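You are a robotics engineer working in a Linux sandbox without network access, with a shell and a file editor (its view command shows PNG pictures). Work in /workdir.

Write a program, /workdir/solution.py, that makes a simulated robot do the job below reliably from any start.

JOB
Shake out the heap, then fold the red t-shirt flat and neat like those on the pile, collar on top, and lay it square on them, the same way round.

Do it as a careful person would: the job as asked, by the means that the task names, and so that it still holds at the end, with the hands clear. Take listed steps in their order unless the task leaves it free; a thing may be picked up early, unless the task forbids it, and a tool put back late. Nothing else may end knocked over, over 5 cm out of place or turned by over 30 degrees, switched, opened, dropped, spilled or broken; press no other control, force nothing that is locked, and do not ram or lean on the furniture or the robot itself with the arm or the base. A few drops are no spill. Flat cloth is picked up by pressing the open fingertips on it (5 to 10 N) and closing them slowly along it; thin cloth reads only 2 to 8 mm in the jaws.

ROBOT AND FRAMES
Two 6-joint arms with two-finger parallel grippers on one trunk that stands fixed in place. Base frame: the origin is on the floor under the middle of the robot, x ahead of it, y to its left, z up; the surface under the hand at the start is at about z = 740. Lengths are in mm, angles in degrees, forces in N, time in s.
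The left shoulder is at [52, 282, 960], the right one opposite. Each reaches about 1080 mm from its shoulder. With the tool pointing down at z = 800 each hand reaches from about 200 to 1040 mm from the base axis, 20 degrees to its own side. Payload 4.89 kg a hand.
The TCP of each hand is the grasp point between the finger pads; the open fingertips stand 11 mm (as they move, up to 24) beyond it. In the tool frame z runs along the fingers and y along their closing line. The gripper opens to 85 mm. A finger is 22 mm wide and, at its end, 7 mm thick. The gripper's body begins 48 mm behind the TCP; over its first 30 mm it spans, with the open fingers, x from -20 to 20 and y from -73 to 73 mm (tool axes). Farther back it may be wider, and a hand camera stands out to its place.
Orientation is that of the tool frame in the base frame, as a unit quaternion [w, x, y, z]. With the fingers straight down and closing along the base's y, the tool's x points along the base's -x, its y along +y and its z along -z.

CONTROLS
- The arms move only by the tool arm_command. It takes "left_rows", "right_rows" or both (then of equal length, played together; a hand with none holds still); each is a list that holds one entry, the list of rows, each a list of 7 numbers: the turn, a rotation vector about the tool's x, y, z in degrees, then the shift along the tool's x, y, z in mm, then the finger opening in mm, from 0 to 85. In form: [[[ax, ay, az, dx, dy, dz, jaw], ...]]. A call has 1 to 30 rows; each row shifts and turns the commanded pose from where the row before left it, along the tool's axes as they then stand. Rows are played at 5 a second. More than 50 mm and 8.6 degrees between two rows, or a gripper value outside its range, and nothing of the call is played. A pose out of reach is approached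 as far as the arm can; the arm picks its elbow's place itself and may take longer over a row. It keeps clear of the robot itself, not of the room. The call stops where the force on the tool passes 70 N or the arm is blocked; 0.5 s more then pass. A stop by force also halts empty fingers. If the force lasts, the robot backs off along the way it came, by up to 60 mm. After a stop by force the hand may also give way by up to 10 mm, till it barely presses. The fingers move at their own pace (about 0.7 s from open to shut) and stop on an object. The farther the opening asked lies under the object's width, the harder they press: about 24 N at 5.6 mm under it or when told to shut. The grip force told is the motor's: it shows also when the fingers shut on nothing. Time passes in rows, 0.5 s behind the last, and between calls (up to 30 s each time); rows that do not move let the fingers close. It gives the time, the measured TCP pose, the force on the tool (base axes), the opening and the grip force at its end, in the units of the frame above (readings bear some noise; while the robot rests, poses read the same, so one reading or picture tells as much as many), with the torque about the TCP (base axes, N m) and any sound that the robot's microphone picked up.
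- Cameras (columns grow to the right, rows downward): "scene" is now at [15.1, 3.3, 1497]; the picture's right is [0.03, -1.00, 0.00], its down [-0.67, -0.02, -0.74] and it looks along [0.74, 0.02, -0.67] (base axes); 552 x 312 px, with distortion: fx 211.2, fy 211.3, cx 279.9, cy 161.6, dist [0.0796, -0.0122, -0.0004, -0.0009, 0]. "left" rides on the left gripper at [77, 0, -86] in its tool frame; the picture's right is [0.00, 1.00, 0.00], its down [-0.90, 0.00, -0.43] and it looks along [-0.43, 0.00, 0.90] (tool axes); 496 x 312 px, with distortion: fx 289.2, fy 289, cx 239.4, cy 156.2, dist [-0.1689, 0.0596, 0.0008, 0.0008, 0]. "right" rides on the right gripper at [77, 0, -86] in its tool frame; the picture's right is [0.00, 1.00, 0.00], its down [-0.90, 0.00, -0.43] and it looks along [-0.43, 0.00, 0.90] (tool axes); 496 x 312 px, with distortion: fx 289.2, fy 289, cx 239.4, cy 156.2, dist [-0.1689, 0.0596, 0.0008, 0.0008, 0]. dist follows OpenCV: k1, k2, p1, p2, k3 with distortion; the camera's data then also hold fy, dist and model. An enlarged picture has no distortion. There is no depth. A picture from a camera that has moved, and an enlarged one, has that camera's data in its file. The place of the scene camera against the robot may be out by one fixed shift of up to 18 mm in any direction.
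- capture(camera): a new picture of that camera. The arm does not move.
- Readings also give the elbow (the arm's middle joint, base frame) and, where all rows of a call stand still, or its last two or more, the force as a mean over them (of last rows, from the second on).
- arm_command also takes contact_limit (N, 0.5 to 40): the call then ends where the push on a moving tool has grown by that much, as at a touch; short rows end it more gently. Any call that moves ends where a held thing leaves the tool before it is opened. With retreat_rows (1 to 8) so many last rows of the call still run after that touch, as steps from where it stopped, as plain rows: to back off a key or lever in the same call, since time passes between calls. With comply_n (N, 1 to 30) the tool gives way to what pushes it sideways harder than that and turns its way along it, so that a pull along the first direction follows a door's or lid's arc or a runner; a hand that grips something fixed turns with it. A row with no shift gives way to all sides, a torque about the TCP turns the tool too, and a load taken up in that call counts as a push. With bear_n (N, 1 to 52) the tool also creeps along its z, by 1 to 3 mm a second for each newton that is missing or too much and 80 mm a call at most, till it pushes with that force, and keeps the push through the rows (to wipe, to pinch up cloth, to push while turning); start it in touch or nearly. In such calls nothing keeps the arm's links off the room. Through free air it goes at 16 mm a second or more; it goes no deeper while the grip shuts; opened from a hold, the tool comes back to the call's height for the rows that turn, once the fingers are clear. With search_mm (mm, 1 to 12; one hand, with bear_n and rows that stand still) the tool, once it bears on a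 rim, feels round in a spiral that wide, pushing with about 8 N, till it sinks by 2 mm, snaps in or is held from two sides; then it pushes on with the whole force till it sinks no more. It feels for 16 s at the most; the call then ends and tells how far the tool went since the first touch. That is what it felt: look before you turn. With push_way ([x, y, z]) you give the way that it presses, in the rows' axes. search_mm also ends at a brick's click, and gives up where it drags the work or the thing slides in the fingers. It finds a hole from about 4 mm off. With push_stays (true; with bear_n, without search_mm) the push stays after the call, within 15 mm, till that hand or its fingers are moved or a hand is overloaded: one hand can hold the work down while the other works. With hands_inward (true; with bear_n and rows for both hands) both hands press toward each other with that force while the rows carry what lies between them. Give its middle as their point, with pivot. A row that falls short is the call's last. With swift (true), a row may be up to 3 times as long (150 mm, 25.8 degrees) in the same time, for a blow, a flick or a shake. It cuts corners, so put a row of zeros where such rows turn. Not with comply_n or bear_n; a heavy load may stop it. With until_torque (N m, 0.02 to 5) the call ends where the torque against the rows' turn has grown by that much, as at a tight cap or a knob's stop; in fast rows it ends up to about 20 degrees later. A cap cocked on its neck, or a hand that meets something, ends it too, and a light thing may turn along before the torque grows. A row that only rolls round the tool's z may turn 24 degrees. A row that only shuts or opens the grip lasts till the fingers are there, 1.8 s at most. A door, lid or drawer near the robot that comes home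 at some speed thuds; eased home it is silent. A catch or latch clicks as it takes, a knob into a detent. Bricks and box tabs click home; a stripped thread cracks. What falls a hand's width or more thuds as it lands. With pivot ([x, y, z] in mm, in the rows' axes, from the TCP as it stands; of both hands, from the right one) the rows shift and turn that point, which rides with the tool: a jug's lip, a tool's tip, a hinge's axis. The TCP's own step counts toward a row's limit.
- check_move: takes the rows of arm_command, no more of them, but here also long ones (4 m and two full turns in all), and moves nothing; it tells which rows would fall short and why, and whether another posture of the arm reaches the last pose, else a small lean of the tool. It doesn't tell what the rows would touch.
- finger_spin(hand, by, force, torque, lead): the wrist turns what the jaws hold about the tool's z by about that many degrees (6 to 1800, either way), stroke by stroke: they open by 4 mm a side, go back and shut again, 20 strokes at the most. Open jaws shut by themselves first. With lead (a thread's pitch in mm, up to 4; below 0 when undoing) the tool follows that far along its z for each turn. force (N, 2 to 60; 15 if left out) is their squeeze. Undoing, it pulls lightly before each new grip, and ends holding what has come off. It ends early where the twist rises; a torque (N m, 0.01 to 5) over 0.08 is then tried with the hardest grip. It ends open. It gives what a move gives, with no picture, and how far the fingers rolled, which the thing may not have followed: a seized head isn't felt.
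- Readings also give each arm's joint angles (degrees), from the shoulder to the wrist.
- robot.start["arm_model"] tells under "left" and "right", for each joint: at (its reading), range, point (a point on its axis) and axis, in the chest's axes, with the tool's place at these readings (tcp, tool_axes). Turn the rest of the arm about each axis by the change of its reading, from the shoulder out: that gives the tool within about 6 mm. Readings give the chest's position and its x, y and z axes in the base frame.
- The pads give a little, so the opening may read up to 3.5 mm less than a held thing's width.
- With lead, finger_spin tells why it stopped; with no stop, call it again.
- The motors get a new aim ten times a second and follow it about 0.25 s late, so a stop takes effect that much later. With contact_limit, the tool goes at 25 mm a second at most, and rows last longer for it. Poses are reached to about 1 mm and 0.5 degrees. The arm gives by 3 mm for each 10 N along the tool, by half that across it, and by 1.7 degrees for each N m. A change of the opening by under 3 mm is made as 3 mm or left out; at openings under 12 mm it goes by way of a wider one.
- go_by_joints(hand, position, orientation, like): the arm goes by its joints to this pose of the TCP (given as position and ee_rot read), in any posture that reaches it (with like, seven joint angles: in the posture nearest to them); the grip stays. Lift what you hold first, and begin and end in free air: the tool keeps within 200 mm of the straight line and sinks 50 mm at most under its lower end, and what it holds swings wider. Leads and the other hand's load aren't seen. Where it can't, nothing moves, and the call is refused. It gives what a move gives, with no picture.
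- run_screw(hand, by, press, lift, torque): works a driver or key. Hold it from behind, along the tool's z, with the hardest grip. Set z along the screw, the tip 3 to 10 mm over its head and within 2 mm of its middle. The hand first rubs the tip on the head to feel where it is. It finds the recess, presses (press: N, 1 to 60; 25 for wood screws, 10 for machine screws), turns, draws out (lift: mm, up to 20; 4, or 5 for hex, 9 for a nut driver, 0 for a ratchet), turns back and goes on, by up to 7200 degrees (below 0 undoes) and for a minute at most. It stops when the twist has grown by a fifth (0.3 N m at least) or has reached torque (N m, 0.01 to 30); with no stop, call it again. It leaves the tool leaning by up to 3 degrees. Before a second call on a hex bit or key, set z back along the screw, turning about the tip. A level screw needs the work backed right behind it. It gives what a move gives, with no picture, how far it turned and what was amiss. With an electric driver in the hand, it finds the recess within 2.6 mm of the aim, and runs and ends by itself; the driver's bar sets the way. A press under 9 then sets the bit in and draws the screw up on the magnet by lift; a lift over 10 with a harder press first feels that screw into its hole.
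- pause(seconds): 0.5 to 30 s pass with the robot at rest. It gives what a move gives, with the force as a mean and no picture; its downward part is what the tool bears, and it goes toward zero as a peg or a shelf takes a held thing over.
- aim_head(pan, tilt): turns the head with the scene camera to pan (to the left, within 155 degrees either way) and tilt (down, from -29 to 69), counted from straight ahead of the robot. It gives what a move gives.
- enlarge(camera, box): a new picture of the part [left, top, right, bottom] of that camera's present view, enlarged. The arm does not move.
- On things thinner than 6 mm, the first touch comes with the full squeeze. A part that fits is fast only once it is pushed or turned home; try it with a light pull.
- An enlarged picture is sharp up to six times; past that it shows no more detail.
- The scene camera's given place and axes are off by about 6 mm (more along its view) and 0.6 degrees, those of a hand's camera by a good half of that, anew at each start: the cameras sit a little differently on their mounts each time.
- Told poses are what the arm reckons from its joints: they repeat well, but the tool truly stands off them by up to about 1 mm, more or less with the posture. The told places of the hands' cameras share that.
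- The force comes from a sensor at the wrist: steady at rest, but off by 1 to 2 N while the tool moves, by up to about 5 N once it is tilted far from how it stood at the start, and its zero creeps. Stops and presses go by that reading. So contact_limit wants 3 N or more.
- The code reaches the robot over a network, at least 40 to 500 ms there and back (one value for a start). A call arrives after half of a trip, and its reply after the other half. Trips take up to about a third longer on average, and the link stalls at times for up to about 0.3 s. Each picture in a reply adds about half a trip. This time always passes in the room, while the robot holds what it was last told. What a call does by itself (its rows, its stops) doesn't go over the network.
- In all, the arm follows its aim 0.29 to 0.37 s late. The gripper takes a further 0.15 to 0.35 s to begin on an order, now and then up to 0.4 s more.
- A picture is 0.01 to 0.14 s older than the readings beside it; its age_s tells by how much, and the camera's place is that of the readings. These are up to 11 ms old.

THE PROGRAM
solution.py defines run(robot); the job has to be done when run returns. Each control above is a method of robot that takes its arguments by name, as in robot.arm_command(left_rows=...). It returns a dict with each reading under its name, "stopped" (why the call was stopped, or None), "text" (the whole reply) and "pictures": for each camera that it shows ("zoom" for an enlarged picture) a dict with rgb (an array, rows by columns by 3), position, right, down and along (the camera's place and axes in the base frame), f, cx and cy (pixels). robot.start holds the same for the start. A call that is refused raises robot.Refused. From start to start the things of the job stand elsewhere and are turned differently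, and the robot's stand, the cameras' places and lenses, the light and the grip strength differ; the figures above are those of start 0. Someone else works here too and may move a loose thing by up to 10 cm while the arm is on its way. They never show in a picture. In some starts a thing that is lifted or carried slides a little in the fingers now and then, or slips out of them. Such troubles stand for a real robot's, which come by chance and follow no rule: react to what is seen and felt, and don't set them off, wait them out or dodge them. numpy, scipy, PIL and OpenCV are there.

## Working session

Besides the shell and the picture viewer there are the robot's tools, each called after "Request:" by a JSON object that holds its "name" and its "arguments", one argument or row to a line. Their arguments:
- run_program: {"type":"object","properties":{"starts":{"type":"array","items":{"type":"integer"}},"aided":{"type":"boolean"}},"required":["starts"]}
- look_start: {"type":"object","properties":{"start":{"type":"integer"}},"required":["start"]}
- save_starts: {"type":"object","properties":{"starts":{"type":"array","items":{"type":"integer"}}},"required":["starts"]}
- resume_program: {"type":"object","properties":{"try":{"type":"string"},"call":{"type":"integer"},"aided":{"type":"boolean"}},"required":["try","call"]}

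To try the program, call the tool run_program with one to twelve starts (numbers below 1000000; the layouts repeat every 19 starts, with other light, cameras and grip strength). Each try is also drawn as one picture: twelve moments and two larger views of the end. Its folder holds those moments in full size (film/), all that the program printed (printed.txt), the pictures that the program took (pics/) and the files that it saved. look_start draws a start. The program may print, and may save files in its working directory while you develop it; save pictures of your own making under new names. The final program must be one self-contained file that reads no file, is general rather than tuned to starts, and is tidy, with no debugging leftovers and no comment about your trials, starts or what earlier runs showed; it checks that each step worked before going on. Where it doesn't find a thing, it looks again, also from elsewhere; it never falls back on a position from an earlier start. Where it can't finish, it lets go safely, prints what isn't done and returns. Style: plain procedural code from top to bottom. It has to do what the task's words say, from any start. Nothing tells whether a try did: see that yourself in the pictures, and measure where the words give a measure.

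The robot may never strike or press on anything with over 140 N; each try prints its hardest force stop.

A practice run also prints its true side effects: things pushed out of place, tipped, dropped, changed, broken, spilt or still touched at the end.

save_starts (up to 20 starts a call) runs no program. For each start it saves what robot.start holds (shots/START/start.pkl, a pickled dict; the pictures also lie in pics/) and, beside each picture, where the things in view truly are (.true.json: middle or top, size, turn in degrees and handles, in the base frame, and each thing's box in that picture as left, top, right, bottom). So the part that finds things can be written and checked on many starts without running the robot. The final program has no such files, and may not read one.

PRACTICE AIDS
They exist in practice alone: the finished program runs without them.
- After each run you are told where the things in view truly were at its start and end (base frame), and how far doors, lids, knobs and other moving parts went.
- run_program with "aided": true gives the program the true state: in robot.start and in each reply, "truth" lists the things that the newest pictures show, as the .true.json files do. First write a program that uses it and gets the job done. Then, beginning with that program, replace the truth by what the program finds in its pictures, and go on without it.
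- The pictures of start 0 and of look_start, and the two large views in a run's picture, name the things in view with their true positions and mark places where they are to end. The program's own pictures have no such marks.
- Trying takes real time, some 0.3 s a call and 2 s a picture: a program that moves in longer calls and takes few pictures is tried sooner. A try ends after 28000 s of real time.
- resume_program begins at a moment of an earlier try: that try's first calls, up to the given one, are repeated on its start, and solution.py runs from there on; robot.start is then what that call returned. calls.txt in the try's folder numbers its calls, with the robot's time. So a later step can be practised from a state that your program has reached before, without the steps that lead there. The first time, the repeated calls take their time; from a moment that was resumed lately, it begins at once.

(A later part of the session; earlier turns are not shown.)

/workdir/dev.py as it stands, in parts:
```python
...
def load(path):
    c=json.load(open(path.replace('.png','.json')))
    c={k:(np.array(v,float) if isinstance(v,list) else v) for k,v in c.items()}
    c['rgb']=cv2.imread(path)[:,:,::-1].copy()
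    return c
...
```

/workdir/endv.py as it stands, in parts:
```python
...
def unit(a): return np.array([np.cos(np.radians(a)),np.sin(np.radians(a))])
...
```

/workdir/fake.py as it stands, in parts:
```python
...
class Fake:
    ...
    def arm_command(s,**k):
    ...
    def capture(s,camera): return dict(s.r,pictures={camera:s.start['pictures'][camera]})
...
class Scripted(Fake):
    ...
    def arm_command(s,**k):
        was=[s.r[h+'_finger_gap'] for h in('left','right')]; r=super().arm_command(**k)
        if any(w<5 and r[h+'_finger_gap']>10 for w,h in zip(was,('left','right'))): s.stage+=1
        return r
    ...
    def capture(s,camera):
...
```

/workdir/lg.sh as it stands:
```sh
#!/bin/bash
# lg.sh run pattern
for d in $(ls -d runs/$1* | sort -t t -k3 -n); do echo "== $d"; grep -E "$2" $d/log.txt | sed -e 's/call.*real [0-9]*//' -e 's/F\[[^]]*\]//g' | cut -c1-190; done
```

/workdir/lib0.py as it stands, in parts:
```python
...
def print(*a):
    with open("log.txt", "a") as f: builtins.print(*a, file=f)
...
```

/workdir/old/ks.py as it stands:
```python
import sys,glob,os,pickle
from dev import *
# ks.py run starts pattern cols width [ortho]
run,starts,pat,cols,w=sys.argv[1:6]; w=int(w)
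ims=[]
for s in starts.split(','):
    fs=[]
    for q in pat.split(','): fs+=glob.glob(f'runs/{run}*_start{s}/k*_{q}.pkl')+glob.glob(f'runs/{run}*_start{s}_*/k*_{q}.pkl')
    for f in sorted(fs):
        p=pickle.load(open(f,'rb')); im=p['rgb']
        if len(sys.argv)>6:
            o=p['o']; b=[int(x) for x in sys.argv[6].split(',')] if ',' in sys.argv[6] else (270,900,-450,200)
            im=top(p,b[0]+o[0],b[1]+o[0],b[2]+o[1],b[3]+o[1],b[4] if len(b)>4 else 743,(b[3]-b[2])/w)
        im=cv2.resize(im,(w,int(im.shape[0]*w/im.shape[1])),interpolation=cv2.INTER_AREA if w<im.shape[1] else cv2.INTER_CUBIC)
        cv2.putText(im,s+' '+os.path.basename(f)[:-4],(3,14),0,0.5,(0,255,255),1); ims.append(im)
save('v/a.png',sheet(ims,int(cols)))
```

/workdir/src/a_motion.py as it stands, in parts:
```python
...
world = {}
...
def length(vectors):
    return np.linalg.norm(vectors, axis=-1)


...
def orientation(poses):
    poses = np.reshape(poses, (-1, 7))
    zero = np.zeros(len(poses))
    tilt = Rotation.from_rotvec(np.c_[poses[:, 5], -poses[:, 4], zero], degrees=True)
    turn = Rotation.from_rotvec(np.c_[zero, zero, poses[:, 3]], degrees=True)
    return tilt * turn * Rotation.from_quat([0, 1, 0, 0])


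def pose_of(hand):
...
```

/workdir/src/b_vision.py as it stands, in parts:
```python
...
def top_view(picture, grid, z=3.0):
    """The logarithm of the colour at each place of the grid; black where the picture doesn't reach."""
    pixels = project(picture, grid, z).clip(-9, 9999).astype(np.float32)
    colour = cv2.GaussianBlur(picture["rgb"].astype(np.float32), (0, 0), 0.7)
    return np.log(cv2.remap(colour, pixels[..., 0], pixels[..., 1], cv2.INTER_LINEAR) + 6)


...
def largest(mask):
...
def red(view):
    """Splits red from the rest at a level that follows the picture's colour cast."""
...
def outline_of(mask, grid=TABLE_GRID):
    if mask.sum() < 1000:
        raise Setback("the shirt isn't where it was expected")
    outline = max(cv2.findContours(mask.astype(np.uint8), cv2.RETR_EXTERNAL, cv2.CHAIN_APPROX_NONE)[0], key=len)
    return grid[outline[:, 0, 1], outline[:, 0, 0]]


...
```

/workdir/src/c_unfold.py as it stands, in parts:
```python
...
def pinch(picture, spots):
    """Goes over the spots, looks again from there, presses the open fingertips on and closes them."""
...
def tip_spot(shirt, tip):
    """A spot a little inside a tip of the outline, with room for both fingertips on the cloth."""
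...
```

```bash
cd /workdir && ./lg.sh 027 "packet|on pile|DONE|GAVE|SETB|tight|!!|stopped" | cut -c1-230; python endv.py 027 last 4
```

```text
== runs/027_start114
[54.6] stopped: stopped in row 7 (left hand): the force on the tool changed by as much as was asked; the commanded pose now lies on the row's line, as far along as the tool got
[187.8]   packet {'middle': array([ 353.1, -201.5]), 'length': 212.0, 'heading': 11.9, 'width': 157.7} sizes [-13.2  -3.1] out 5 corners [5. 5.]
[221.1]   packet {'middle': array([ 219.4, -216.8]), 'length': 223.0, 'heading': 149.1, 'width': 165.1} sizes [-6.9  7.6] out 4 corners [10.  8.]
[252.0]   on pile [[3.0, 2.0], [-2.0, -5.0], [-3.0, -10.0]] [ 3. 13.] slid [0. 0.]
[252.0]   packet {'middle': array([ 337.1, -661.1]), 'length': 230.7, 'heading': 20.3, 'width': 165.5} sizes [-6.4 15.2] out 7 corners [12.  9.]
[252.0] DONE
== runs/027_start115
[54.8] stopped: stopped in row 7 (left hand): the force on the tool changed by as much as was asked; the commanded pose now lies on the row's line, as far along as the tool got
[111.2] stopped: stopped in row 9 (left hand): the force on the tool changed by as much as was asked; the commanded pose now lies on the row's line, as far along as the tool got
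[213.1]   packet {'middle': array([ 358. , -210.5]), 'length': 220.7, 'heading': 13.5, 'width': 171.5} sizes [1.2 6.9] out 7 corners [1. 6.]
[247.0]   packet {'middle': array([ 217.2, -212.3]), 'length': 217.8, 'heading': 151.9, 'width': 178.9} sizes [8.7 5. ] out 5 corners [11. 12.]
[274.6]   on pile [[8.0, 11.0], [10.0, 9.0], [10.0, -3.0]] [ 4. 11.] slid [0. 0.]
[274.6]   packet {'middle': array([ 173.4, -680.5]), 'length': 223.4, 'heading': 26.4, 'width': 184.4} sizes [14.2 10.5] out 4 corners [18. 20.]
[274.6] DONE
== runs/027_start119
[56.3] stopped: stopped in row 7 (right hand): the force on the tool changed by as much as was asked; the commanded pose now lies on the row's line, as far along as the tool got
[68.8]   !! left hand out of reach, approached as far as the arm can: row 2 (row 2: the arm would meet the other arm; short by 7.0 mm and 0.0 degrees)
[68.8] SETBACK the left hand didn't get to its place
[206.3]   packet {'middle': array([ 347.3, -205.8]), 'length': 212.6, 'heading': 12.7, 'width': 165.7} sizes [-6.4 -2.4] out 6 corners [3. 5.]
[243.0]   packet {'middle': array([ 221.2, -210.6]), 'length': 222.9, 'heading': 146.4, 'width': 172.2} sizes [0.4 8.5] out 2 corners [9. 6.]
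[273.6]   on pile [[-20.0, 22.0], [-8.0, 15.0], [-4.0, 4.0]] [ 1. 14.] slid [-0.3  3. ]
[291.9]   on pile [[8.0, 4.0], [10.0, -3.0], [7.0, -7.0]] [10.  1.] slid [0. 0.]
[291.9]   packet {'middle': array([ 271.9, -669.4]), 'length': 228.2, 'heading': 3.4, 'width': 177.7} sizes [ 5.9 13.8] out 4 corners [18. 10.]
[291.9] DONE
== runs/027_start123
[63.9]   tight right 5 [ 145. -479.   65.   79.   16.   -9.    0.]
[86.4] stopped: stopped in row 5 (left hand): the force on the tool passed its limit at 70 N (the readings are from after the stop); the commanded pose is now the measured one
[86.4] SETBACK the arm was stopped: stopped in row 5 (left hand): the force on the tool passed its limit at 70 N (the readings are from after the stop); the commanded pose is now the measure
[104.6] stopped: stopped in row 5 (right hand): the force on the tool passed its limit at 70 N (the readings are from after the stop); the commanded pose is now the measured one
[104.6] SETBACK the arm was stopped: stopped in row 5 (right hand): the force on the tool passed its limit at 70 N (the readings are from after the stop); the commanded pose is now the measu
[164.3]   tight right 5 [ 145. -479.   65.   76.   16.   -9.    0.]
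[189.2] stopped: stopped in row 6 (left hand): the force on the tool changed by as much as was asked; the commanded pose now lies on the row's line, as far along as the tool got
[220.8] stopped: stopped in row 7 (left hand): the force on the tool changed by as much as was asked; the commanded pose now lies on the row's line, as far along as the tool got
[252.9] stopped: stopped in row 7 (left hand): the force on the tool changed by as much as was asked; the commanded pose now lies on the row's line, as far along as the tool got
[281.6] stopped: stopped in row 9 (right hand): the force on the tool changed by as much as was asked; the commanded pose now lies on the row's line, as far along as the tool got
[336.3] stopped: stopped in row 8 (left hand): the force on the tool changed by as much as was asked; the commanded pose now lies on the row's line, as far along as the tool got
[366.3] stopped: stopped in row 8 (right hand): the force on the tool changed by as much as was asked; the commanded pose now lies on the row's line, as far along as the tool got
[369.4]   tight right 5 [ 145. -440.   65.   95.   16.    0.    0.]
[458.1]   tight right 5 [ 145. -480.   65.   87.   16.   -9.    0.]
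[487.8] stopped: stopped in row 7 (right hand): the force on the tool changed by as much as was asked; the commanded pose now lies on the row's line, as far along as the tool got
[626.0]   packet {'middle': array([ 348.7, -210.4]), 'length': 211.4, 'heading': 11.0, 'width': 168.7} sizes [-5.  -6.8] out 9 corners [9. 4.]
[660.6]   packet {'middle': array([ 220.1, -207.5]), 'length': 223.2, 'heading': 144.6, 'width': 190.2} sizes [15.7  5.6] out 6 corners [15.  9.]
[690.4]   on pile [[3.0, 20.0], [-5.0, 16.0], [-2.0, 11.0]] [-1. 14.] slid [0. 0.]
[690.4]   packet {'middle': array([ 225.2, -700.7]), 'length': 231.1, 'heading': 14.7, 'width': 187.0} sizes [12.4 13.5] out 8 corners [31. 14.]
[690.4] DONE
== runs/027_start124
[58.2] stopped: stopped in row 8 (right hand): the force on the tool changed by as much as was asked; the commanded pose now lies on the row's line, as far along as the tool got
[189.7] SETBACK the left hand holds no cloth
[226.4]   packet {'middle': array([ 333.5, -195.6]), 'length': 207.9, 'heading': 13.7, 'width': 167.4} sizes [-6.8 -8.8] out 6 corners [5. 7.]
[261.9]   packet {'middle': array([ 217.4, -207.9]), 'length': 230.3, 'heading': 146.5, 'width': 175.0} sizes [ 0.1 11.4] out 5 corners [11.  7.]
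[294.5]   on pile [[-11.0, 10.0], [-6.0, 9.0], [-5.0, -1.0]] [-2. 17.] slid [-0.  3.]
[314.3]   on pile [[1.0, 8.0], [4.0, 1.0], [-1.0, -8.0]] [-2. 13.] slid [0. 0.]
[314.3]   packet {'middle': array([ 219.5, -664.6]), 'length': 231.9, 'heading': -2.4, 'width': 177.4} sizes [ 2.5 13. ] out 5 corners [23. 13.]
[314.3] GAVE UP the collar doesn't show in the middle on top 
[393.9] stopped: stopped in row 9 (left hand): the force on the tool changed by as much as was asked; the commanded pose now lies on the row's line, as far along as the tool got
[423.0] stopped: stopped in row 5 (left hand): the force on the tool changed by as much as was asked; the commanded pose now lies on the row's line, as far along as the tool got
[457.3] stopped: stopped in row 8 (right hand): the force on the tool changed by as much as was asked; the commanded pose now lies on the row's line, as far along as the tool got
[469.4]   !! left hand out of reach, approached as far as the arm can: row 2 (row 2: the arm would meet the other arm; short by 4.0 mm and 0.0 degrees)
[469.4] SETBACK the left hand didn't get to its place
[514.5] stopped: stopped in row 5 (left hand): the force on the tool changed by as much as was asked; the commanded pose now lies on the row's line, as far along as the tool got
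[542.6] stopped: stopped in row 6 (left hand): the force on the tool changed by as much as was asked; the commanded pose now lies on the row's line, as far along as the tool got
[574.6] stopped: stopped in row 7 (left hand): the force on the tool changed by as much as was asked; the commanded pose now lies on the row's line, as far along as the tool got
[605.3] stopped: stopped in row 10 (right hand): the force on the tool changed by as much as was asked; the commanded pose now lies on the row's line, as far along as the tool got
[658.2] stopped: stopped in row 7 (right hand): the force on the tool changed by as much as was asked; the commanded pose now lies on the row's line, as far along as the tool got
[691.7] stopped: stopped in row 6 (left hand): the force on the tool changed by as much as was asked; the commanded pose now lies on the row's line, as far along as the tool got
[753.4] stopped: stopped in row 7 (right hand): the force on the tool changed by as much as was asked; the commanded pose now lies on the row's line, as far along as the tool got
[1037.3]   packet {'middle': array([ 343. , -209.6]), 'length': 218.3, 'heading': 17.9, 'width': 176.9} sizes [ 2.  -0.6] out 6 corners [10.  3.]
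[1073.6]   packet {'middle': array([ 221.1, -205.7]), 'length': 226.5, 'heading': 146.2, 'width': 186.4} sizes [11.4  9.6] out 4 corners [ 6. 12.]
[1109.3]   on pile [[-8.0, 9.0], [-1.0, 7.0], [-1.0, -0.0]] [-1. 14.] slid [-0.  1.]
[1109.3]   packet {'middle': array([ 220.9, -669.7]), 'length': 233.1, 'heading': -3.9, 'width': 177.0} sizes [ 1.9 16.2] out 2 corners [10. 18.]
[1109.3] DONE
== runs/027_start126
[84.7] stopped: stopped in row 10 (right hand): the force on the tool changed by as much as was asked; the commanded pose now lies on the row's line, as far along as the tool got
[208.6]   packet {'middle': array([ 334.1, -207.6]), 'length': 203.6, 'heading': 15.2, 'width': 170.9} sizes [ -6.3 -17.5] out 4 corners [8. 5.]
[241.8]   packet {'middle': array([ 221.5, -203.1]), 'length': 239.8, 'heading': 146.5, 'width': 188.5} sizes [11.2 18.3] out 13 corners [ 5. 15.]
[271.8]   on pile [[-5.0, 19.0], [-1.0, 11.0], [-1.0, -4.0]] [-4. 21.] slid [0. 0.]
[288.7]   on pile [[5.0, 12.0], [8.0, 11.0], [3.0, -3.0]] [ 6. 21.] slid [0. 0.]
[288.7]   packet {'middle': array([ 266.5, -612.2]), 'length': 250.1, 'heading': -31.9, 'width': 189.1} sizes [11.8 28.6] out 14 corners [15. 20.]
[288.7] GAVE UP the folded shirt isn't square or not of the pile's size 
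[379.3] stopped: stopped in row 5 (right hand): the force on the tool passed its limit at 70 N (the readings are from after the stop); the commanded pose is now the measured one
[379.3] SETBACK the arm was stopped: stopped in row 5 (right hand): the force on the tool passed its limit at 70 N (the readings are from after the stop); the commanded pose is now the measu
[380.9] stopped: stopped in row 1 (right hand): the force on the tool passed its limit at 70 N (the readings are from after the stop); the commanded pose is now the measured one
[380.9]   attempt the arm was stopped: stopped in row 1 (right hand): the force on the tool passed its limit at 70 N (the readings are from after the stop); the commanded pose is now the mea
[393.9] stopped: stopped in row 4 (right hand): the force on the tool passed its limit at 70 N (the readings are from after the stop); the commanded pose is now the measured one
[393.9] SETBACK the arm was stopped: stopped in row 4 (right hand): the force on the tool passed its limit at 70 N (the readings are from after the stop); the commanded pose is now the measu
[441.0] stopped: stopped in row 10 (right hand): the force on the tool changed by as much as was asked; the commanded pose now lies on the row's line, as far along as the tool got
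[693.4]   packet {'middle': array([ 335.7, -220.5]), 'length': 205.1, 'heading': 8.1, 'width': 185.1} sizes [  7.8 -16.4] out 7 corners [7. 3.]
[724.5]   packet {'middle': array([ 219.2, -202.8]), 'length': 238.8, 'heading': 144.6, 'width': 194.1} sizes [16.7 17.8] out 5 corners [ 9. 11.]
[755.8]   on pile [[-6.0, 20.0], [-0.0, 13.0], [7.0, 2.0]] [ 5. 11.] slid [0. 0.]
[772.0]   on pile [[7.0, 13.0], [8.0, 9.0], [11.0, -0.0]] [13.  9.] slid [0. 0.]
[772.0]   packet {'middle': array([ 272.7, -614.7]), 'length': 241.2, 'heading': -34.0, 'width': 192.5} sizes [15.1 20.2] out 3 corners [22. 16.]
[772.0] DONE
== runs/027_start127
[85.7] stopped: stopped in row 8 (left hand): the force on the tool changed by as much as was asked; the commanded pose now lies on the row's line, as far along as the tool got
[110.6] stopped: stopped in row 5 (left hand): the force on the tool changed by as much as was asked; the commanded pose now lies on the row's line, as far along as the tool got
[214.4]   packet {'middle': array([ 366.4, -197.3]), 'length': 219.6, 'heading': 10.3, 'width': 178.9} sizes [8.5 7.1] out 8 corners [4. 6.]
[250.8]   packet {'middle': array([ 217.2, -218. ]), 'length': 220.4, 'heading': 146.8, 'width': 173.3} sizes [3.  6.8] out 7 corners [8. 1.]
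[286.1]   on pile [[-14.0, 7.0], [-10.0, -4.0], [-9.0, -1.0]] [20. -4.] slid [0.7 2.9]
[303.2]   on pile [[-3.0, -5.0], [-1.0, -3.0], [-6.0, -3.0]] [13. -7.] slid [0. 0.]
[303.2]   packet {'middle': array([ 301.7, -715.2]), 'length': 219.5, 'heading': -12.8, 'width': 162.4} sizes [-7.9  5.9] out 4 corners [30.  9.]
[303.2] DONE
== runs/027_start128
[57.8] stopped: stopped in row 9 (left hand): the force on the tool changed by as much as was asked; the commanded pose now lies on the row's line, as far along as the tool got
[88.4] stopped: stopped in row 7 (right hand): the force on the tool changed by as much as was asked; the commanded pose now lies on the row's line, as far along as the tool got
[217.6]   packet {'middle': array([ 349.7, -220.7]), 'length': 219.0, 'heading': 6.7, 'width': 164.6} sizes [-10.7   0.1] out 6 corners [ 4. 10.]
[252.4]   packet {'middle': array([ 225.6, -209. ]), 'length': 228.0, 'heading': 146.9, 'width': 170.3} sizes [-5.  10.5] out 8 corners [10. 11.]
[282.2]   on pile [[-17.0, 6.0], [-5.0, 7.0], [-6.0, -3.0]] [ 7. 16.] slid [0.1 5. ]
[299.4]   on pile [[-9.0, -3.0], [2.0, -3.0], [-2.0, -9.0]] [ 6. 10.] slid [0.1 3. ]
[299.4]   packet {'middle': array([ 231.3, -634.9]), 'length': 230.1, 'heading': -6.3, 'width': 168.3} sizes [-7.  12.6] out 5 corners [33.  5.]
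[299.4] DONE
== runs/027_start129
[51.9] stopped: stopped in row 9 (right hand): the force on the tool changed by as much as was asked; the commanded pose now lies on the row's line, as far along as the tool got
[83.1] stopped: stopped in row 7 (left hand): the force on the tool changed by as much as was asked; the commanded pose now lies on the row's line, as far along as the tool got
[211.4]   packet {'middle': array([ 353. , -216.3]), 'length': 214.3, 'heading': 12.7, 'width': 179.3} sizes [ 7.  -0.5] out 9 corners [3. 8.]
[244.1]   packet {'middle': array([ 218.3, -214.6]), 'length': 225.0, 'heading': 147.5, 'width': 188.8} sizes [16.5 10. ] out 6 corners [ 5. 10.]
[273.6]   on pile [[-14.0, 16.0], [-9.0, 16.0], [5.0, 7.0]] [1. 9.] slid [0.9 3.9]
[281.5] SETBACK the right hand holds no cloth
[290.3]   on pile [[-31.0, 17.0], [-13.0, 15.0], [7.0, 7.0]] [5. 9.] slid [0.9 3.9]
[308.5]   on pile [[-20.0, 16.0], [-5.0, 14.0], [7.0, 4.0]] [7. 7.] slid [0.9 3.9]
[330.2]   on pile [[-5.0, 6.0], [3.0, 1.0], [10.0, -7.0]] [11.  0.] slid [0. 0.]
[330.2]   packet {'middle': array([ 273.1, -633. ]), 'length': 223.8, 'heading': -19.8, 'width': 172.4} sizes [0.1 8.8] out 7 corners [15.  9.]
[330.2] DONE
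== runs/027_start130
[64.2] stopped: stopped in row 8 (right hand): the force on the tool changed by as much as was asked; the commanded pose now lies on the row's line, as far along as the tool got
[96.2] stopped: stopped in row 6 (right hand): the force on the tool changed by as much as was asked; the commanded pose now lies on the row's line, as far along as the tool got
[126.2] stopped: stopped in row 5 (right hand): the force on the tool changed by as much as was asked; the commanded pose now lies on the row's line, as far along as the tool got
[241.3]   packet {'middle': array([ 349.7, -197.4]), 'length': 210.2, 'heading': 11.5, 'width': 170.5} sizes [-1.1 -3.4] out 9 corners [8. 3.]
[282.5]   packet {'middle': array([ 212.2, -207.2]), 'length': 225.6, 'heading': 146.0, 'width': 174.1} sizes [ 2.4 10.8] out 8 corners [ 6. 13.]
[322.3]   on pile [[-6.0, 2.0], [0.0, -3.0], [5.0, -3.0]] [ 3. 12.] slid [0. 0.]
[322.3]   packet {'middle': array([ 320.6, -703.4]), 'length': 229.9, 'heading': -14.3, 'width': 166.7} sizes [-5.  15.2] out 6 corners [10. 19.]
[322.3] DONE
== runs/027_start131
[57.8] stopped: stopped in row 7 (left hand): the force on the tool changed by as much as was asked; the commanded pose now lies on the row's line, as far along as the tool got
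[90.6] stopped: stopped in row 6 (left hand): the force on the tool changed by as much as was asked; the commanded pose now lies on the row's line, as far along as the tool got
[230.2]   packet {'middle': array([ 350.2, -233.1]), 'length': 208.0, 'heading': 11.8, 'width': 172.3} sizes [ 3.  -4.1] out 6 corners [5. 3.]
[265.3]   packet {'middle': array([ 226.9, -214.9]), 'length': 213.6, 'heading': 146.3, 'width': 178.0} sizes [8.7 1.9] out 3 corners [9. 7.]
[295.8]   on pile [[4.0, 9.0], [5.0, 9.0], [-3.0, 7.0]] [ 5. 10.] slid [0. 0.]
[295.8]   packet {'middle': array([ 239.2, -706.6]), 'length': 225.8, 'heading': 22.5, 'width': 178.8} sizes [ 9.4 14. ] out 3 corners [19.  8.]
[295.8] DONE
== runs/027_start132
[245.4]   packet {'middle': array([ 367.4, -229.9]), 'length': 214.8, 'heading': 12.9, 'width': 175.9} sizes [ 1.5 -3.3] out 8 corners [3. 4.]
[283.0]   packet {'middle': array([ 224.1, -219. ]), 'length': 220.4, 'heading': 149.6, 'width': 171.6} sizes [-2.5  3.5] out 12 corners [10.  4.]
[318.8]   on pile [[1.0, -8.0], [5.0, -3.0], [4.0, -2.0]] [ 6. 10.] slid [0. 0.]
[318.8]   packet {'middle': array([ 312.6, -620.3]), 'length': 233.0, 'heading': -7.3, 'width': 171.5} sizes [-2.7 16.1] out 5 corners [29. 13.]
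[318.8] DONE
```

View /workdir/v/a.png

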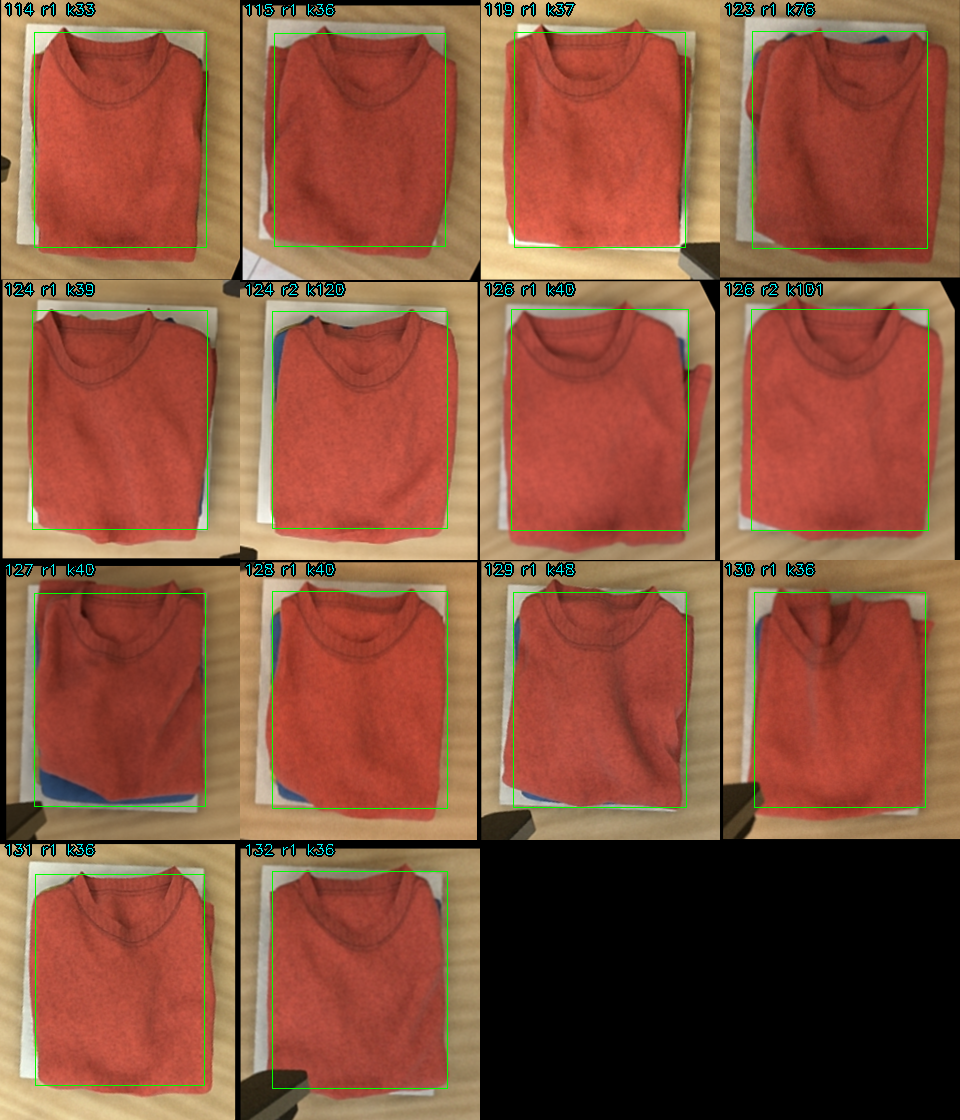

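```bash
cd /workdir && awk -F'[][]' '$2+0>=56 && $2+0<=112' runs/027_start123/log.txt | cut -c1-260; echo; awk -F'[][]' '$2+0>=340 && $2+0<=400' runs/027_start126/log.txt | cut -c1-260; ls runs/027_start123 | head -50; cat ks.py seq.py
```

```text
[57.5] up call 27 real 425 l [158 -40 367 -11  25   0] F[-0.7 -1.1 -0.5] gap 6.0 r [ 161 -460  367   80   16    0] F[ 1.1 -0.2 -0.9] gap 3.6
[57.5]       T [[160, -476, 366], [221, -281, 203], [139, -35, 360], [185, -323, 73], [194, -91, 193]] 0.21 394.0
[60.6] taut call 28 real 453 l [160 -16 370 -10  25   0] F[-0.8 -2.9  0.2] gap 6.0 r [ 160 -485  369   79   16    0] F[ 0.7  1.9 -0.4] gap 3.6
[60.6]       T [[159, -501, 368], [202, -272, 233], [141, -11, 363], [184, -324, 95], [185, -84, 200]] 0.16 397.0
[63.9] shaken call 30 real 487 l [159 -20 370 -11  25   0] F[-0.9 -1.6  0.7] gap 6.0 r [ 160 -479  371   79   16    0] F[ 0.3  1.3 -0.4] gap 3.6
[63.9]       T [[159, -495, 369], [205, -272, 226], [141, -15, 363], [183, -323, 90], [184, -84, 198]] 0.17 397.0
[63.9]   tight right 5 [ 145. -479.   65.   79.   16.   -9.    0.]
[69.3] laid call 31 real 546 l [ 76 -40  15 -10  16   9] F[-0.1 -1.1  0. ] gap 6.0 r [  75 -461   15   79    7  -18] F[-0.6 -0.2 -0.3] gap 3.6
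[69.3]       T [[73, -476, 19], [259, -283, 18], [56, -35, 11], [380, -326, 6], [269, -88, 4]] 0.58 41.0
[76.3] look call 34 real 572 l [225 120 229 -11   0   0] F[-0.7 -0.2 -0.6] gap 85.3 r [ 150 -236  499    0  -12    0] F[-0.3 -0.8  0. ] gap 85.3
[76.3]       T [[84, -480, 6], [259, -282, 18], [57, -33, 5], [379, -326, 6], [272, -88, 2]] 0.6 37.0
[76.3] last ['tips'] area 88488 long 472.0 hem None
[80.4]   shift [-2. -2.] 0.011
[80.4]   shift [-2. -4.] 0.025
[86.4] stopped: stopped in row 5 (left hand): the force on the tool passed its limit at 70 N (the readings are from after the stop); the commanded pose is now the measured one
[86.4] SETBACK the arm was stopped: stopped in row 5 (left hand): the force on the tool passed its limit at 70 N (the readings are from after the stop); the commanded pose is now the measured one
[96.1] look call 45 real 694 l [226 121 230 -45   0   0] F[ 0.1 -0.6 -0.1] gap 85.3 r [ 150 -235  500    0  -12    0] F[ 0.9 -0.6  0.5] gap 85.3
[96.1]       T [[89, -481, 4], [261, -285, 17], [57, -32, 10], [381, -330, 5], [282, -95, 2]] 0.61 36.0
[96.1] last ['failed'] area 91248 long 472.0 hem None
[99.0]   shift [-0. -2.] 0.025
[99.0]   shift [-4.  0.] 0.013
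[104.6] stopped: stopped in row 5 (right hand): the force on the tool passed its limit at 70 N (the readings are from after the stop); the commanded pose is now the measured one
[104.6] SETBACK the arm was stopped: stopped in row 5 (right hand): the force on the tool passed its limit at 70 N (the readings are from after the stop); the commanded pose is now the measured one

[343.2] look call 168 real 2730 l [ 187  119  231 -125    0    0] F[ 0.6 -0.6  0.4] gap 85.3 r [ 149 -235  500    0  -12    0] F[ 0.5  0.4 -0.3] gap 85.3
[343.2]       T [[285, -54, 17], [198, -277, 21], [177, -407, 1], [299, -67, 17], [212, -303, 27]] 0.32 54.0
[343.2] last ['drawn'] area 46212 long 420.0 hem None
[345.8]   shift [4. 2.] 0.006
[345.8]   shift [ 6. -2.] 0.017
[351.7] pinched call 173 real 2770 l [287 -36   3 -45   0   0] F[-1.6 -1.6  7.4] gap 4.9 r [ 173 -398    2   45    0    0] F[-1.   0.   6.7] gap 3.2
[351.7]       T [[299, -48, 4], [200, -273, 21], [169, -403, 3], [305, -68, 12], [217, -300, 27]] 0.3 53.0
[354.0] up call 174 real 2787 l [160 -65 367 -27  25   0] F[ 0.3 -0.7 -0.8] gap 4.3 r [ 158 -434  367   62   16    0] F[-0.9  0.5 -0.1] gap 3.2
[354.0]       T [[174, -73, 374], [115, -288, 245], [155, -440, 368], [146, -87, 342], [71, -288, 212]] 0.3 395.0
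[357.0] taut call 175 real 2809 l [160 -16 372 -27  25   0] F[ 0.  -2.1 -0.4] gap 4.3 r [ 160 -484  370   63   16    0] F[-0.6  2.9 -0.1] gap 3.2
[357.0]       T [[174, -24, 379], [122, -272, 303], [158, -490, 370], [134, -92, 113], [144, -345, 183]] 0.2 400.0
[360.0] shaken call 177 real 2826 l [160 -20 370 -28  25   0] F[ 0.1 -2.1 -0.5] gap 4.3 r [ 160 -479  370   63   16    0] F[-0.9  1.6  0.3] gap 3.2
[360.0]       T [[174, -28, 377], [129, -270, 291], [157, -485, 371], [124, -92, 109], [141, -345, 177]] 0.2 398.0
[365.1] laid call 178 real 2863 l [ 77 -42  16 -27  16   0] F[ 1.1 -0.3 -0.4] gap 4.3 r [  75 -461   17   62   -2  -18] F[-0.2  0.2  0.5] gap 3.2
[365.1]       T [[91, -50, 21], [108, -270, 1], [73, -467, 18], [315, -85, 3], [258, -342, 2]] 0.52 44.0
[370.4] look call 181 real 2882 l [186 120 230 -28   0   0] F[-0.3 -0.1  0.4] gap 85.3 r [ 152 -236  500    0  -12    0] F[1.1 0.1 0. ] gap 85.3
[370.4]       T [[93, -47, 18], [108, -270, 1], [86, -475, 18], [315, -85, 3], [258, -342, 2]] 0.53 49.0
[370.4] last ['tips'] area 77292 long 475.0 hem None
[373.8]   shift [4. 4.] 0.031
[373.8]   shift [8. 4.] 0.003
[379.3] stopped: stopped in row 5 (right hand): the force on the tool passed its limit at 70 N (the readings are from after the stop); the commanded pose is now the measured one
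[379.3] SETBACK the arm was stopped: stopped in row 5 (right hand): the force on the tool passed its limit at 70 N (the readings are from after the stop); the commanded pose is now the measured one
[380.9] stopped: stopped in row 1 (right hand): the force on the tool passed its limit at 70 N (the readings are from after the stop); the commanded pose is now the measured one
[380.9]   attempt the arm was stopped: stopped in row 1 (right hand): the force on the tool passed its limit at 70 N (the readings are from after the stop); the commanded pose is now the measured one
[387.9] look call 192 real 2944 l [186 120 230 -45   0   0] F[ 0.6 -1.1  0.2] gap 85.3 r [ 151 -236  500    0  -12    0] F[ 1.   0.3 -0.1] gap 85.3
[387.9]       T [[101, -43, 17], [110, -269, 1], [84, -472, 17], [318, -89, 1], [262, -336, 2]] 0.53 49.0
[387.9] last ['failed'] area 77316 long 472.0 hem None
[390.4]   shift [4. 2.] 0.023
[390.4]   shift [ 8. -6.] 0.028
[393.9] stopped: stopped in row 4 (right hand): the force on the tool passed its limit at 70 N (the readings are from after the stop); the commanded pose is now the measured one
[393.9] SETBACK the arm was stopped: stopped in row 4 (right hand): the force on the tool passed its limit at 70 N (the readings are from after the stop); the commanded pose is now the measured one
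calls.txt
film
film.png
k01_table.pkl
k02_pile.pkl
k03_pile.pkl
k04_pile.pkl
k05_over.pkl
k06_hover.pkl
k07_over.pkl
k08_hover.pkl
k09_hover.pkl
k10_over.pkl
k11_hover.pkl
k12_hover.pkl
k13_over.pkl
k14_hover.pkl
k15_hover.pkl
k16_over.pkl
k17_hover.pkl
k18_over.pkl
k19_hover.pkl
k20_hover.pkl
k21_over.pkl
k22_hover.pkl
k23_hover.pkl
k24_over.pkl
k25_hover.pkl
k26_hover.pkl
k27_over.pkl
k28_hover.pkl
k29_hover.pkl
k30_over.pkl
k31_hover.pkl
k32_hover.pkl
k33_over.pkl
k34_hover.pkl
k35_over.pkl
k36_hover.pkl
k37_hover.pkl
k38_over.pkl
k39_hover.pkl
k40_hover.pkl
k41_over.pkl
k42_hover.pkl
k43_hover.pkl
k44_over.pkl
k45_zoom.pkl
k46_hover.pkl
k47_over.pkl
import sys,glob,os,pickle
from dev import *
# ks.py run starts names cols width [o|x0,x1,y0,y1[,z]]   (table frame)
run,starts,pat,cols,w=sys.argv[1:6]; w=int(w)
ims=[]
ss=starts.split(',') if starts!='all' else sorted({d.split('start')[1].split('_')[0] for d in glob.glob(f'runs/{run}*')},key=int)
for s in ss:
    fs=[]
    for q in pat.split(','): fs+=glob.glob(f'runs/{run}*_start{s}/k*{q}.pkl')+glob.glob(f'runs/{run}*_start{s}_*/k*{q}.pkl')
    for f in sorted(set(fs)):
        p=pickle.load(open(f,'rb')); im=p['rgb']
        if p['down'][2]>0.2 or p['down'][0]>0.5: im=im[::-1,::-1].copy()
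        if len(sys.argv)>6:
            b=[int(x) for x in sys.argv[6].split(',')] if ',' in sys.argv[6] else (-30,600,-580,50)
            im=top(p,b[0],b[1],b[2],b[3],b[4] if len(b)>4 else 3,(b[3]-b[2])/w)
        im=cv2.resize(im,(w,int(im.shape[0]*w/im.shape[1])),interpolation=cv2.INTER_AREA if w<im.shape[1] else cv2.INTER_CUBIC)
        cv2.putText(im,s+' '+os.path.basename(f)[:-4],(3,14),0,0.5,(0,0,0),3); cv2.putText(im,s+' '+os.path.basename(f)[:-4],(3,14),0,0.5,(0,255,255),1); ims.append(im)
save('v/a.png',sheet(ims,int(cols)))
import sys,glob,os,pickle,re
from dev import *
rows=[]; W=int(os.environ.get('W',120)); N=int(os.environ.get('N',16))
for d in sorted(glob.glob('runs/%s_start*'%sys.argv[1]),key=lambda d:int(d.split('start')[1])):
    if len(sys.argv)>2 and d.split('start')[1] not in sys.argv[2].split(','): continue
    L=open(d+'/log.txt').read().split('\n')
    tg=[float(l[1:].split(']')[0]) for l in L if 'GAVE UP' in l][:1]+[0]
    if os.environ.get('ALL'): tg=[0]
    last={round(float(l[1:].split(']')[0])):re.search(r"last \[(.*?)\]",l).group(1).strip("'")[:4] for l in L if '] last' in l}
    fs=sorted(glob.glob(d+'/k*_over.pkl'),key=lambda f:int(os.path.basename(f)[1:].split('_')[0]))
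    ims=[]
    for f in fs:
        p=pickle.load(open(f,'rb'))
        if p['time']<tg[0] or not last.get(round(p['time']),'x') and tg[0] and p['position'][1]>-400 and len(ims)==0 and 0: continue
        if round(p['time']) not in last: continue
        im=cv2.resize(top(p,-30,560,-570,20,3,590/W),(W,W))
        cv2.putText(im,d.split('start')[1]+' '+os.path.basename(f)[1:].split('_')[0]+' '+last[round(p['time'])],(2,11),0,0.38,(0,0,0),1); ims.append(im)
    if tg[0]: ims=ims[1:]
    while len(ims)%N: ims.append(np.zeros((W,W,3),np.uint8))
    rows+=[np.hstack(ims[i:i+N]) for i in range(0,len(ims),N)]
save('v/a.png',np.vstack(rows))
```

```bash
cd /workdir && sed -n '33,58p' runs/027_start123/calls.txt | cut -c1-700; echo ....; sed -n '180,200p' runs/027_start126/calls.txt | cut -c1-700; python ks.py 027 123 '10_over,11_hover,12_hover,13_over,14_hover,15_hover' 3 440
```

```text
33 76.3 s arm_command
34 76.6 s capture
35 80.4 s arm_command
36 80.7 s capture
37 81.1 s capture
38 82.8 s arm_command
39 86.4 s arm_command
40 88.4 s arm_command
41 90.0 s arm_command
42 92.0 s arm_command
43 93.5 s arm_command
44 96.1 s arm_command
45 96.3 s capture
46 99.0 s arm_command
47 99.3 s capture
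48 99.7 s capture
49 101.4 s arm_command
50 104.6 s arm_command
51 106.5 s arm_command
52 108.1 s arm_command
53 110.1 s arm_command
54 111.7 s arm_command
55 114.1 s arm_command
56 114.4 s capture
57 117.4 s arm_command
58 117.7 s capture
....
180 370.4 s arm_command
181 370.5 s capture
182 373.8 s arm_command
183 373.9 s capture
184 374.1 s capture
185 376.5 s arm_command
186 379.3 s arm_command
187 380.9 s arm_command
188 382.3 s arm_command
189 384.1 s arm_command
190 385.6 s arm_command
191 387.9 s arm_command
192 388.0 s capture
193 390.4 s arm_command
194 390.5 s capture
195 390.6 s capture
196 392.1 s arm_command
197 393.9 s arm_command
198 396.7 s arm_command
199 398.1 s arm_command
200 399.9 s arm_command
```

View /workdir/v/a.png

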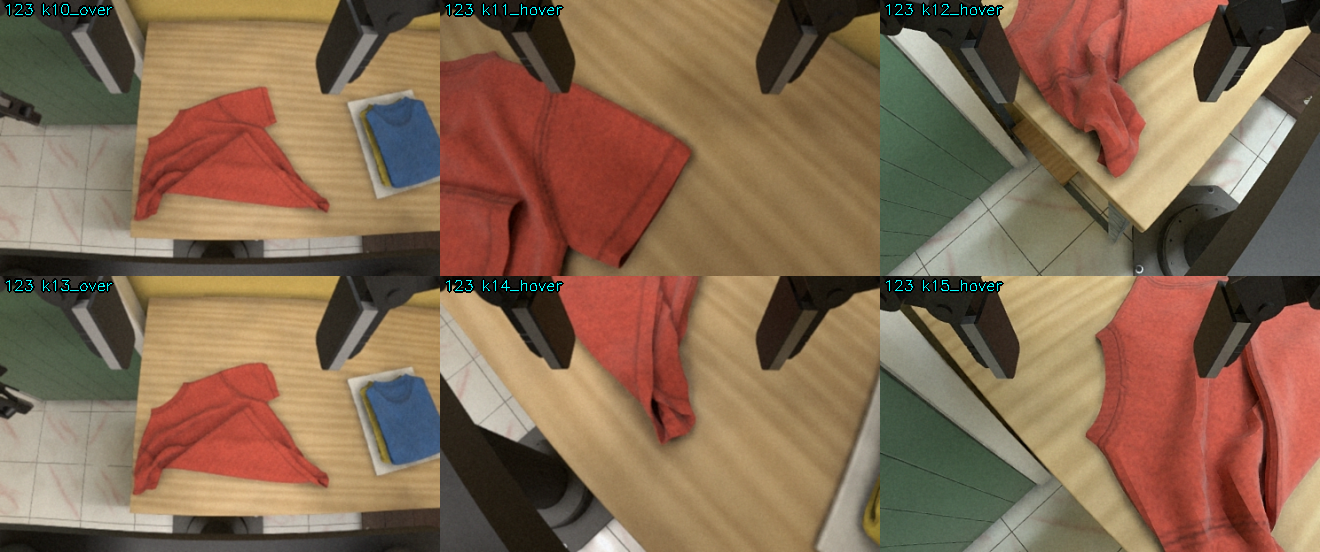

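```bash
cd /workdir && cat > replay.py <<'EOF'
import sys,os,pickle,glob; sys.path.insert(0,'/workdir'); os.makedirs('/tmp/f',exist_ok=True); os.chdir('/tmp/f')
from fake import *; import solution as S
from scipy.spatial.transform import Rotation
run,st,k=sys.argv[1],int(sys.argv[2]),int(sys.argv[3]); mode=sys.argv[4]
def K(n): return pickle.load(open(glob.glob('/workdir/runs/%s_start%d/k%02d_*.pkl'%(run,st,n))[0],'rb'))
p=K(k); r=Fake(st%19); c=p['corner']
for h in S.HANDS:
    q=p['poses'][h]; R=S.orientation(q)[0]; x,y,z,w=R.as_quat(); r.r[h+'_ee_rot']=[w,x,y,z]; r.r[h+'_position']=list(q[:3]+c-24*R.apply([0,0,1]))
chest=(np.array([-200,-520,0])-c,np.array([120,520,950])-c,0)
S.world.update(robot=r,reading=r.r,jaw={h:85. for h in S.HANDS},corner=c,boxes=S.ROOM+[chest],pile=dict(middle=np.array([250.,-680]),heading=0))
n=[k]
def tp(camera,box=None): n[0]+=1; return K(n[0])
S.take_picture=tp; S.log=lambda *a:print(*a)
ac=r.arm_command
def cmd(**a):
    for h in S.HANDS:
        if h+'_rows' in a: print(h,np.round(a[h+'_rows'][0],1).tolist() if len(a[h+'_rows'][0])<9 else len(a[h+'_rows'][0]))
    o=ac(**a); S.world['reading']=o; print('   ->',{h:S.pose_of(h).round().tolist() for h in S.HANDS},[k for k in a if 'rows' not in k]); return o
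r.arm_command=cmd
shirt=S.largest(S.red(S.top_view(p,S.TABLE_GRID))); outline=S.outline_of(shirt)
if mode=='far':
    far,*held=outline[(outline@S.unit(np.array([0,120,-120]))).argmax(0)]; tips=[far,max(held,key=lambda e:S.length(e-far))]
else:
    apart=S.length(outline[::3,None]-outline[::3]); tips=outline[::3][list(np.unravel_index(apart.argmax(),apart.shape))]
tips=sorted(tips,key=lambda t:-t[1]); print(tips)
S.pinch(p,{h:S.tip_spot(shirt,t) for h,t in zip(S.HANDS,tips)})
EOF
python replay.py 027 123 10 far; echo; python replay.py 027 123 13 ends; ls runs/027_start126 | tr '\n' ' '
```

```text
[array([ 46., -14.]), array([ 382., -334.])]
left [[0.0, 0.0, 4.3, 5.3, -19.8, 0.0, 85.0], [0.0, 0.0, 4.3, 3.8, -20.1, 0.0, 85.0], [-0.0, 0.0, 4.3, 2.3, -20.4, 0.0, 85.0], [0.0, -0.0, 4.3, 0.8, -20.5, 0.0, 85.0], [-0.0, 0.0, 4.3, 20.2, -31.5, 36.5, 85.0], [-0.0, 0.0, 4.3, 17.7, -32.9, 36.5, 85.0], [-0.0, 0.0, 4.3, 15.2, -34.1, 36.4, 85.0], [-0.0, 0.0, 4.3, 12.6, -35.2, 36.4, 85.0]]
right [[0.0, -0.0, -5.6, -13.4, -11.2, 63.4, 85.0], [-0.0, 0.0, -5.6, -12.3, -12.4, 63.4, 85.0], [-0.0, -0.0, -5.6, -11.0, -13.6, 63.4, 85.0], [0.0, 0.0, -5.6, -9.6, -14.6, 63.4, 85.0], [1.3, -2.7, -5.6, -50.4, -32.8, 27.4, 85.0], [1.6, -2.5, -5.6, -45.6, -36.9, 30.5, 85.0], [1.8, -2.4, -5.6, -40.4, -40.3, 33.5, 85.0], [2.0, -2.2, -5.6, -34.8, -42.9, 36.4, 85.0]]
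   -> {'left': [60.0, -28.0, 83.0, -45.0, -0.0, -0.0, 85.0], 'right': [364.0, -324.0, 83.0, 45.0, -0.0, 0.0, 85.0]} ['swift']
  shift [-2. -2.] 0.011
  shift [-2. -4.] 0.025
left [[0.0, 0.0, 0.0, -0.7, -2.1, 27.5, 62.5], [0.0, 0.0, 0.0, -0.7, -2.1, 27.5, 40.0], [0.0, 0.0, 0.0, 0.0, 0.0, 25.0, 40.0]]
right [[0.0, 0.0, 0.0, 1.4, -0.0, 27.5, 62.5], [0.0, 0.0, 0.0, 1.4, -0.0, 27.5, 40.0], [0.0, 0.0, 0.0, 0.0, 0.0, 25.0, 40.0]]
   -> {'left': [58.0, -32.0, 3.0, -45.0, -0.0, -0.0, 85.0], 'right': [362.0, -326.0, 3.0, 45.0, -0.0, 0.0, 85.0]} []
left [[0.0, 0.0, 0.0, 0.0, 0.0, 0.0, 40.0], [0.0, 0.0, 0.0, 0.0, 0.0, 0.0, 40.0], [0.0, 0.0, 0.0, 0.0, 0.0, 0.0, 40.0], [0.0, 0.0, 0.0, 0.0, 0.0, 0.0, 20.0], [0.0, 0.0, 0.0, 0.0, 0.0, 0.0, 0.0]]
right [[0.0, 0.0, 0.0, 0.0, 0.0, 0.0, 40.0], [0.0, 0.0, 0.0, 0.0, 0.0, 0.0, 40.0], [0.0, 0.0, 0.0, 0.0, 0.0, 0.0, 40.0], [0.0, 0.0, 0.0, 0.0, 0.0, 0.0, 20.0], [0.0, 0.0, 0.0, 0.0, 0.0, 0.0, 0.0]]
   -> {'left': [58.0, -32.0, 3.0, -45.0, -0.0, -0.0, 40.0], 'right': [362.0, -326.0, 3.0, 45.0, -0.0, 0.0, 40.0]} ['bear_n']
pinched call 3 real 0 l [ 58 -32   3 -45   0   0] F[0. 0. 0.] gap 3.0 r [ 362 -326    3   45    0    0] F[0. 0. 0.] gap 3.0

[array([256., -44.]), array([  66., -476.])]
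left [[-0.0, 0.0, -0.0, -9.6, -22.4, -0.0, 85.0], [0.0, -0.0, -0.0, -9.6, -22.4, -0.0, 85.0], [-0.0, -0.0, -0.0, -9.6, -22.4, -0.0, 85.0], [0.0, 0.0, -0.0, -9.6, -22.4, -0.0, 85.0], [-0.0, -0.0, -0.0, -34.1, -8.5, 48.9, 85.0], [-0.0, -0.0, -0.0, -34.1, -8.5, 48.9, 85.0], [-0.0, -0.0, -0.0, -34.0, -8.5, 48.9, 85.0]]
right [[0.0, -0.0, -5.6, -13.3, -28.4, 63.5, 85.0], [-0.0, 0.0, -5.6, -10.5, -29.6, 63.5, 85.0], [0.0, -0.0, -5.6, -7.5, -30.4, 63.5, 85.0], [0.0, 0.0, -5.6, -4.5, -31.0, 63.5, 85.0], [2.4, -1.7, -7.3, 25.9, -29.5, 55.6, 85.0], [2.6, -1.4, -7.3, 30.9, -23.6, 55.9, 85.0], [2.7, -1.0, -7.3, 34.8, -16.8, 56.1, 85.0]]
   -> {'left': [244.0, -60.0, 83.0, -45.0, -0.0, 0.0, 85.0], 'right': [82.0, -462.0, 84.0, 45.0, -4.0, -4.0, 85.0]} ['swift']
  shift [-0. -2.] 0.025
  shift [-4.  0.] 0.013
left [[0.0, 0.0, 0.0, 1.4, -1.4, 27.5, 62.5], [0.0, 0.0, 0.0, 1.4, -1.4, 27.5, 40.0], [0.0, 0.0, 0.0, 0.0, 0.0, 25.0, 40.0]]
right [[0.0, 0.0, -0.0, -2.2, -0.7, 27.4, 62.5], [0.0, 0.0, 0.0, -2.2, -0.7, 27.4, 40.0], [0.0, 0.0, 0.0, -2.6, -0.0, 24.9, 40.0]]
   -> {'left': [240.0, -60.0, 3.0, -45.0, -0.0, 0.0, 85.0], 'right': [82.0, -464.0, 4.0, 45.0, -4.0, -4.0, 85.0]} []
left [[0.0, 0.0, 0.0, 0.0, 0.0, 0.0, 40.0], [0.0, 0.0, 0.0, 0.0, 0.0, 0.0, 40.0], [0.0, 0.0, 0.0, 0.0, 0.0, 0.0, 40.0], [0.0, 0.0, 0.0, 0.0, 0.0, 0.0, 20.0], [0.0, 0.0, 0.0, 0.0, 0.0, 0.0, 0.0]]
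right [[0.0, 0.0, 0.0, 0.0, 0.0, 0.0, 40.0], [0.0, 0.0, 0.0, 0.0, 0.0, 0.0, 40.0], [0.0, 0.0, 0.0, 0.0, 0.0, 0.0, 40.0], [0.0, 0.0, 0.0, 0.0, 0.0, 0.0, 20.0], [0.0, 0.0, 0.0, 0.0, 0.0, 0.0, 0.0]]
   -> {'left': [240.0, -60.0, 3.0, -45.0, -0.0, 0.0, 40.0], 'right': [82.0, -464.0, 4.0, 45.0, -4.0, -4.0, 40.0]} ['bear_n']
pinched call 3 real 0 l [240 -60   3 -45   0   0] F[0. 0. 0.] gap 3.0 r [  82 -464    4   45   -4   -4] F[0. 0. 0.] gap 3.0
calls.txt film film.png k01_table.pkl k02_pile.pkl k03_pile.pkl k04_pile.pkl k05_over.pkl k06_hover.pkl k07_over.pkl k08_hover.pkl k09_hover.pkl k100_hover.pkl k101_end.pkl k102_end.pkl k103_zoom.pkl k10_over.pkl k11_hover.pkl k12_hover.pkl k13_over.pkl k14_hover.pkl k15_hover.pkl k16_over.pkl k17_zoom.pkl k18_hover.pkl k19_side.pkl k20_hover.pkl k21_side.pkl k22_hover.pkl k23_side.pkl k24_hover.pkl k25_side.pkl k26_hover.pkl k27_half.pkl k28_hover.pkl k29_pile.pkl k30_pile.pkl k31_packet.pkl k32_packet.pkl k33_zoom.pkl k34_hover.pkl k35_tow.pkl k36_end.pkl k37_end.pkl k38_zoom.pkl k39_hover.pkl k40_end.pkl k41_end.pkl k42_zoom.pkl k43_over.pkl k44_over.pkl k45_hover.pkl k46_over.pkl k47_hover.pkl k48_over.pkl k49_hover.pkl k50_hover.pkl k51_over.pkl k52_hover.pkl k53_hover.pkl k54_over.pkl k55_hover.pkl k56_hover.pkl k57_over.pkl k58_hover.pkl k59_over.pkl k60_hover.pkl k61_hover.pkl k62_over.pkl k63_hover.pkl k64_hover.pkl k65_over.pkl k66_zoom.pkl k67_hover.pkl k68_over.pkl k69_hover.pkl k70_hover.pkl k71_over.pkl k72_hover.pkl k73_hover.pkl k74_over.pkl k75_hover.pkl k76_hover.pkl k77_over.pkl k78_zoom.pkl k79_hover.pkl k80_side.pkl k81_hover.pkl k82_side.pkl k83_hover.pkl k84_side.pkl k85_hover.pkl k86_side.pkl k87_hover.pkl k88_half.pkl k89_hover.pkl k90_pile.pkl k91_pile.pkl k92_packet.pkl k93_packet.pkl k94_zoom.pkl k95_hover.pkl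 k96_tow.pkl k97_end.pkl k98_end.pkl k99_zoom.pkl log.txt pics printed.txt shade103.pkl shade17.pkl shade33.pkl shade38.pkl shade42.pkl shade66.pkl shade78.pkl shade94.pkl shade99.pkl solution.py 
```

```bash
cd /workdir && cp solution.py old/026/solution027.py && cat > solution.py <<'EOF'
import numpy as np
def show(n,r):
    print(n, r["stopped"], *["%s p%s F%s M%s gap %.1f grip %.1f" % (h[0], np.round(r[h+"_position"],1), np.round(r[h+"_force"],1), np.round(r[h+"_moment"],2), r[h+"_finger_gap"], r[h+"_finger_force"]) for h in ("left","right")], sep="\n   ")
def run(robot):
    show("start", robot.start)
    r=robot.arm_command(left_rows=[[[0.0, 0.0, 0.0, -0.7, -2.1, 27.5, 62.5], [0.0, 0.0, 0.0, -0.7, -2.1, 27.5, 40.0], [0.0, 0.0, 0.0, 0.0, 0.0, 25.0, 40.0]]],
       right_rows=[[[0.0, 0.0, 0.0, 1.4, -0.0, 27.5, 62.5], [0.0, 0.0, 0.0, 1.4, -0.0, 27.5, 40.0], [0.0, 0.0, 0.0, 0.0, 0.0, 25.0, 40.0]]])
    show("down", r)
    z=[0]*6
    rows=[[z+[40]]*3+[z+[20],z+[0]]]
    r=robot.arm_command(left_rows=rows,right_rows=rows,bear_n=7)
    show("shut", r); print(r["text"])
    robot.capture(camera="left"); robot.capture(camera="scene")
    show("pause", robot.pause(seconds=1))
EOF
```

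```text
(no output)
```

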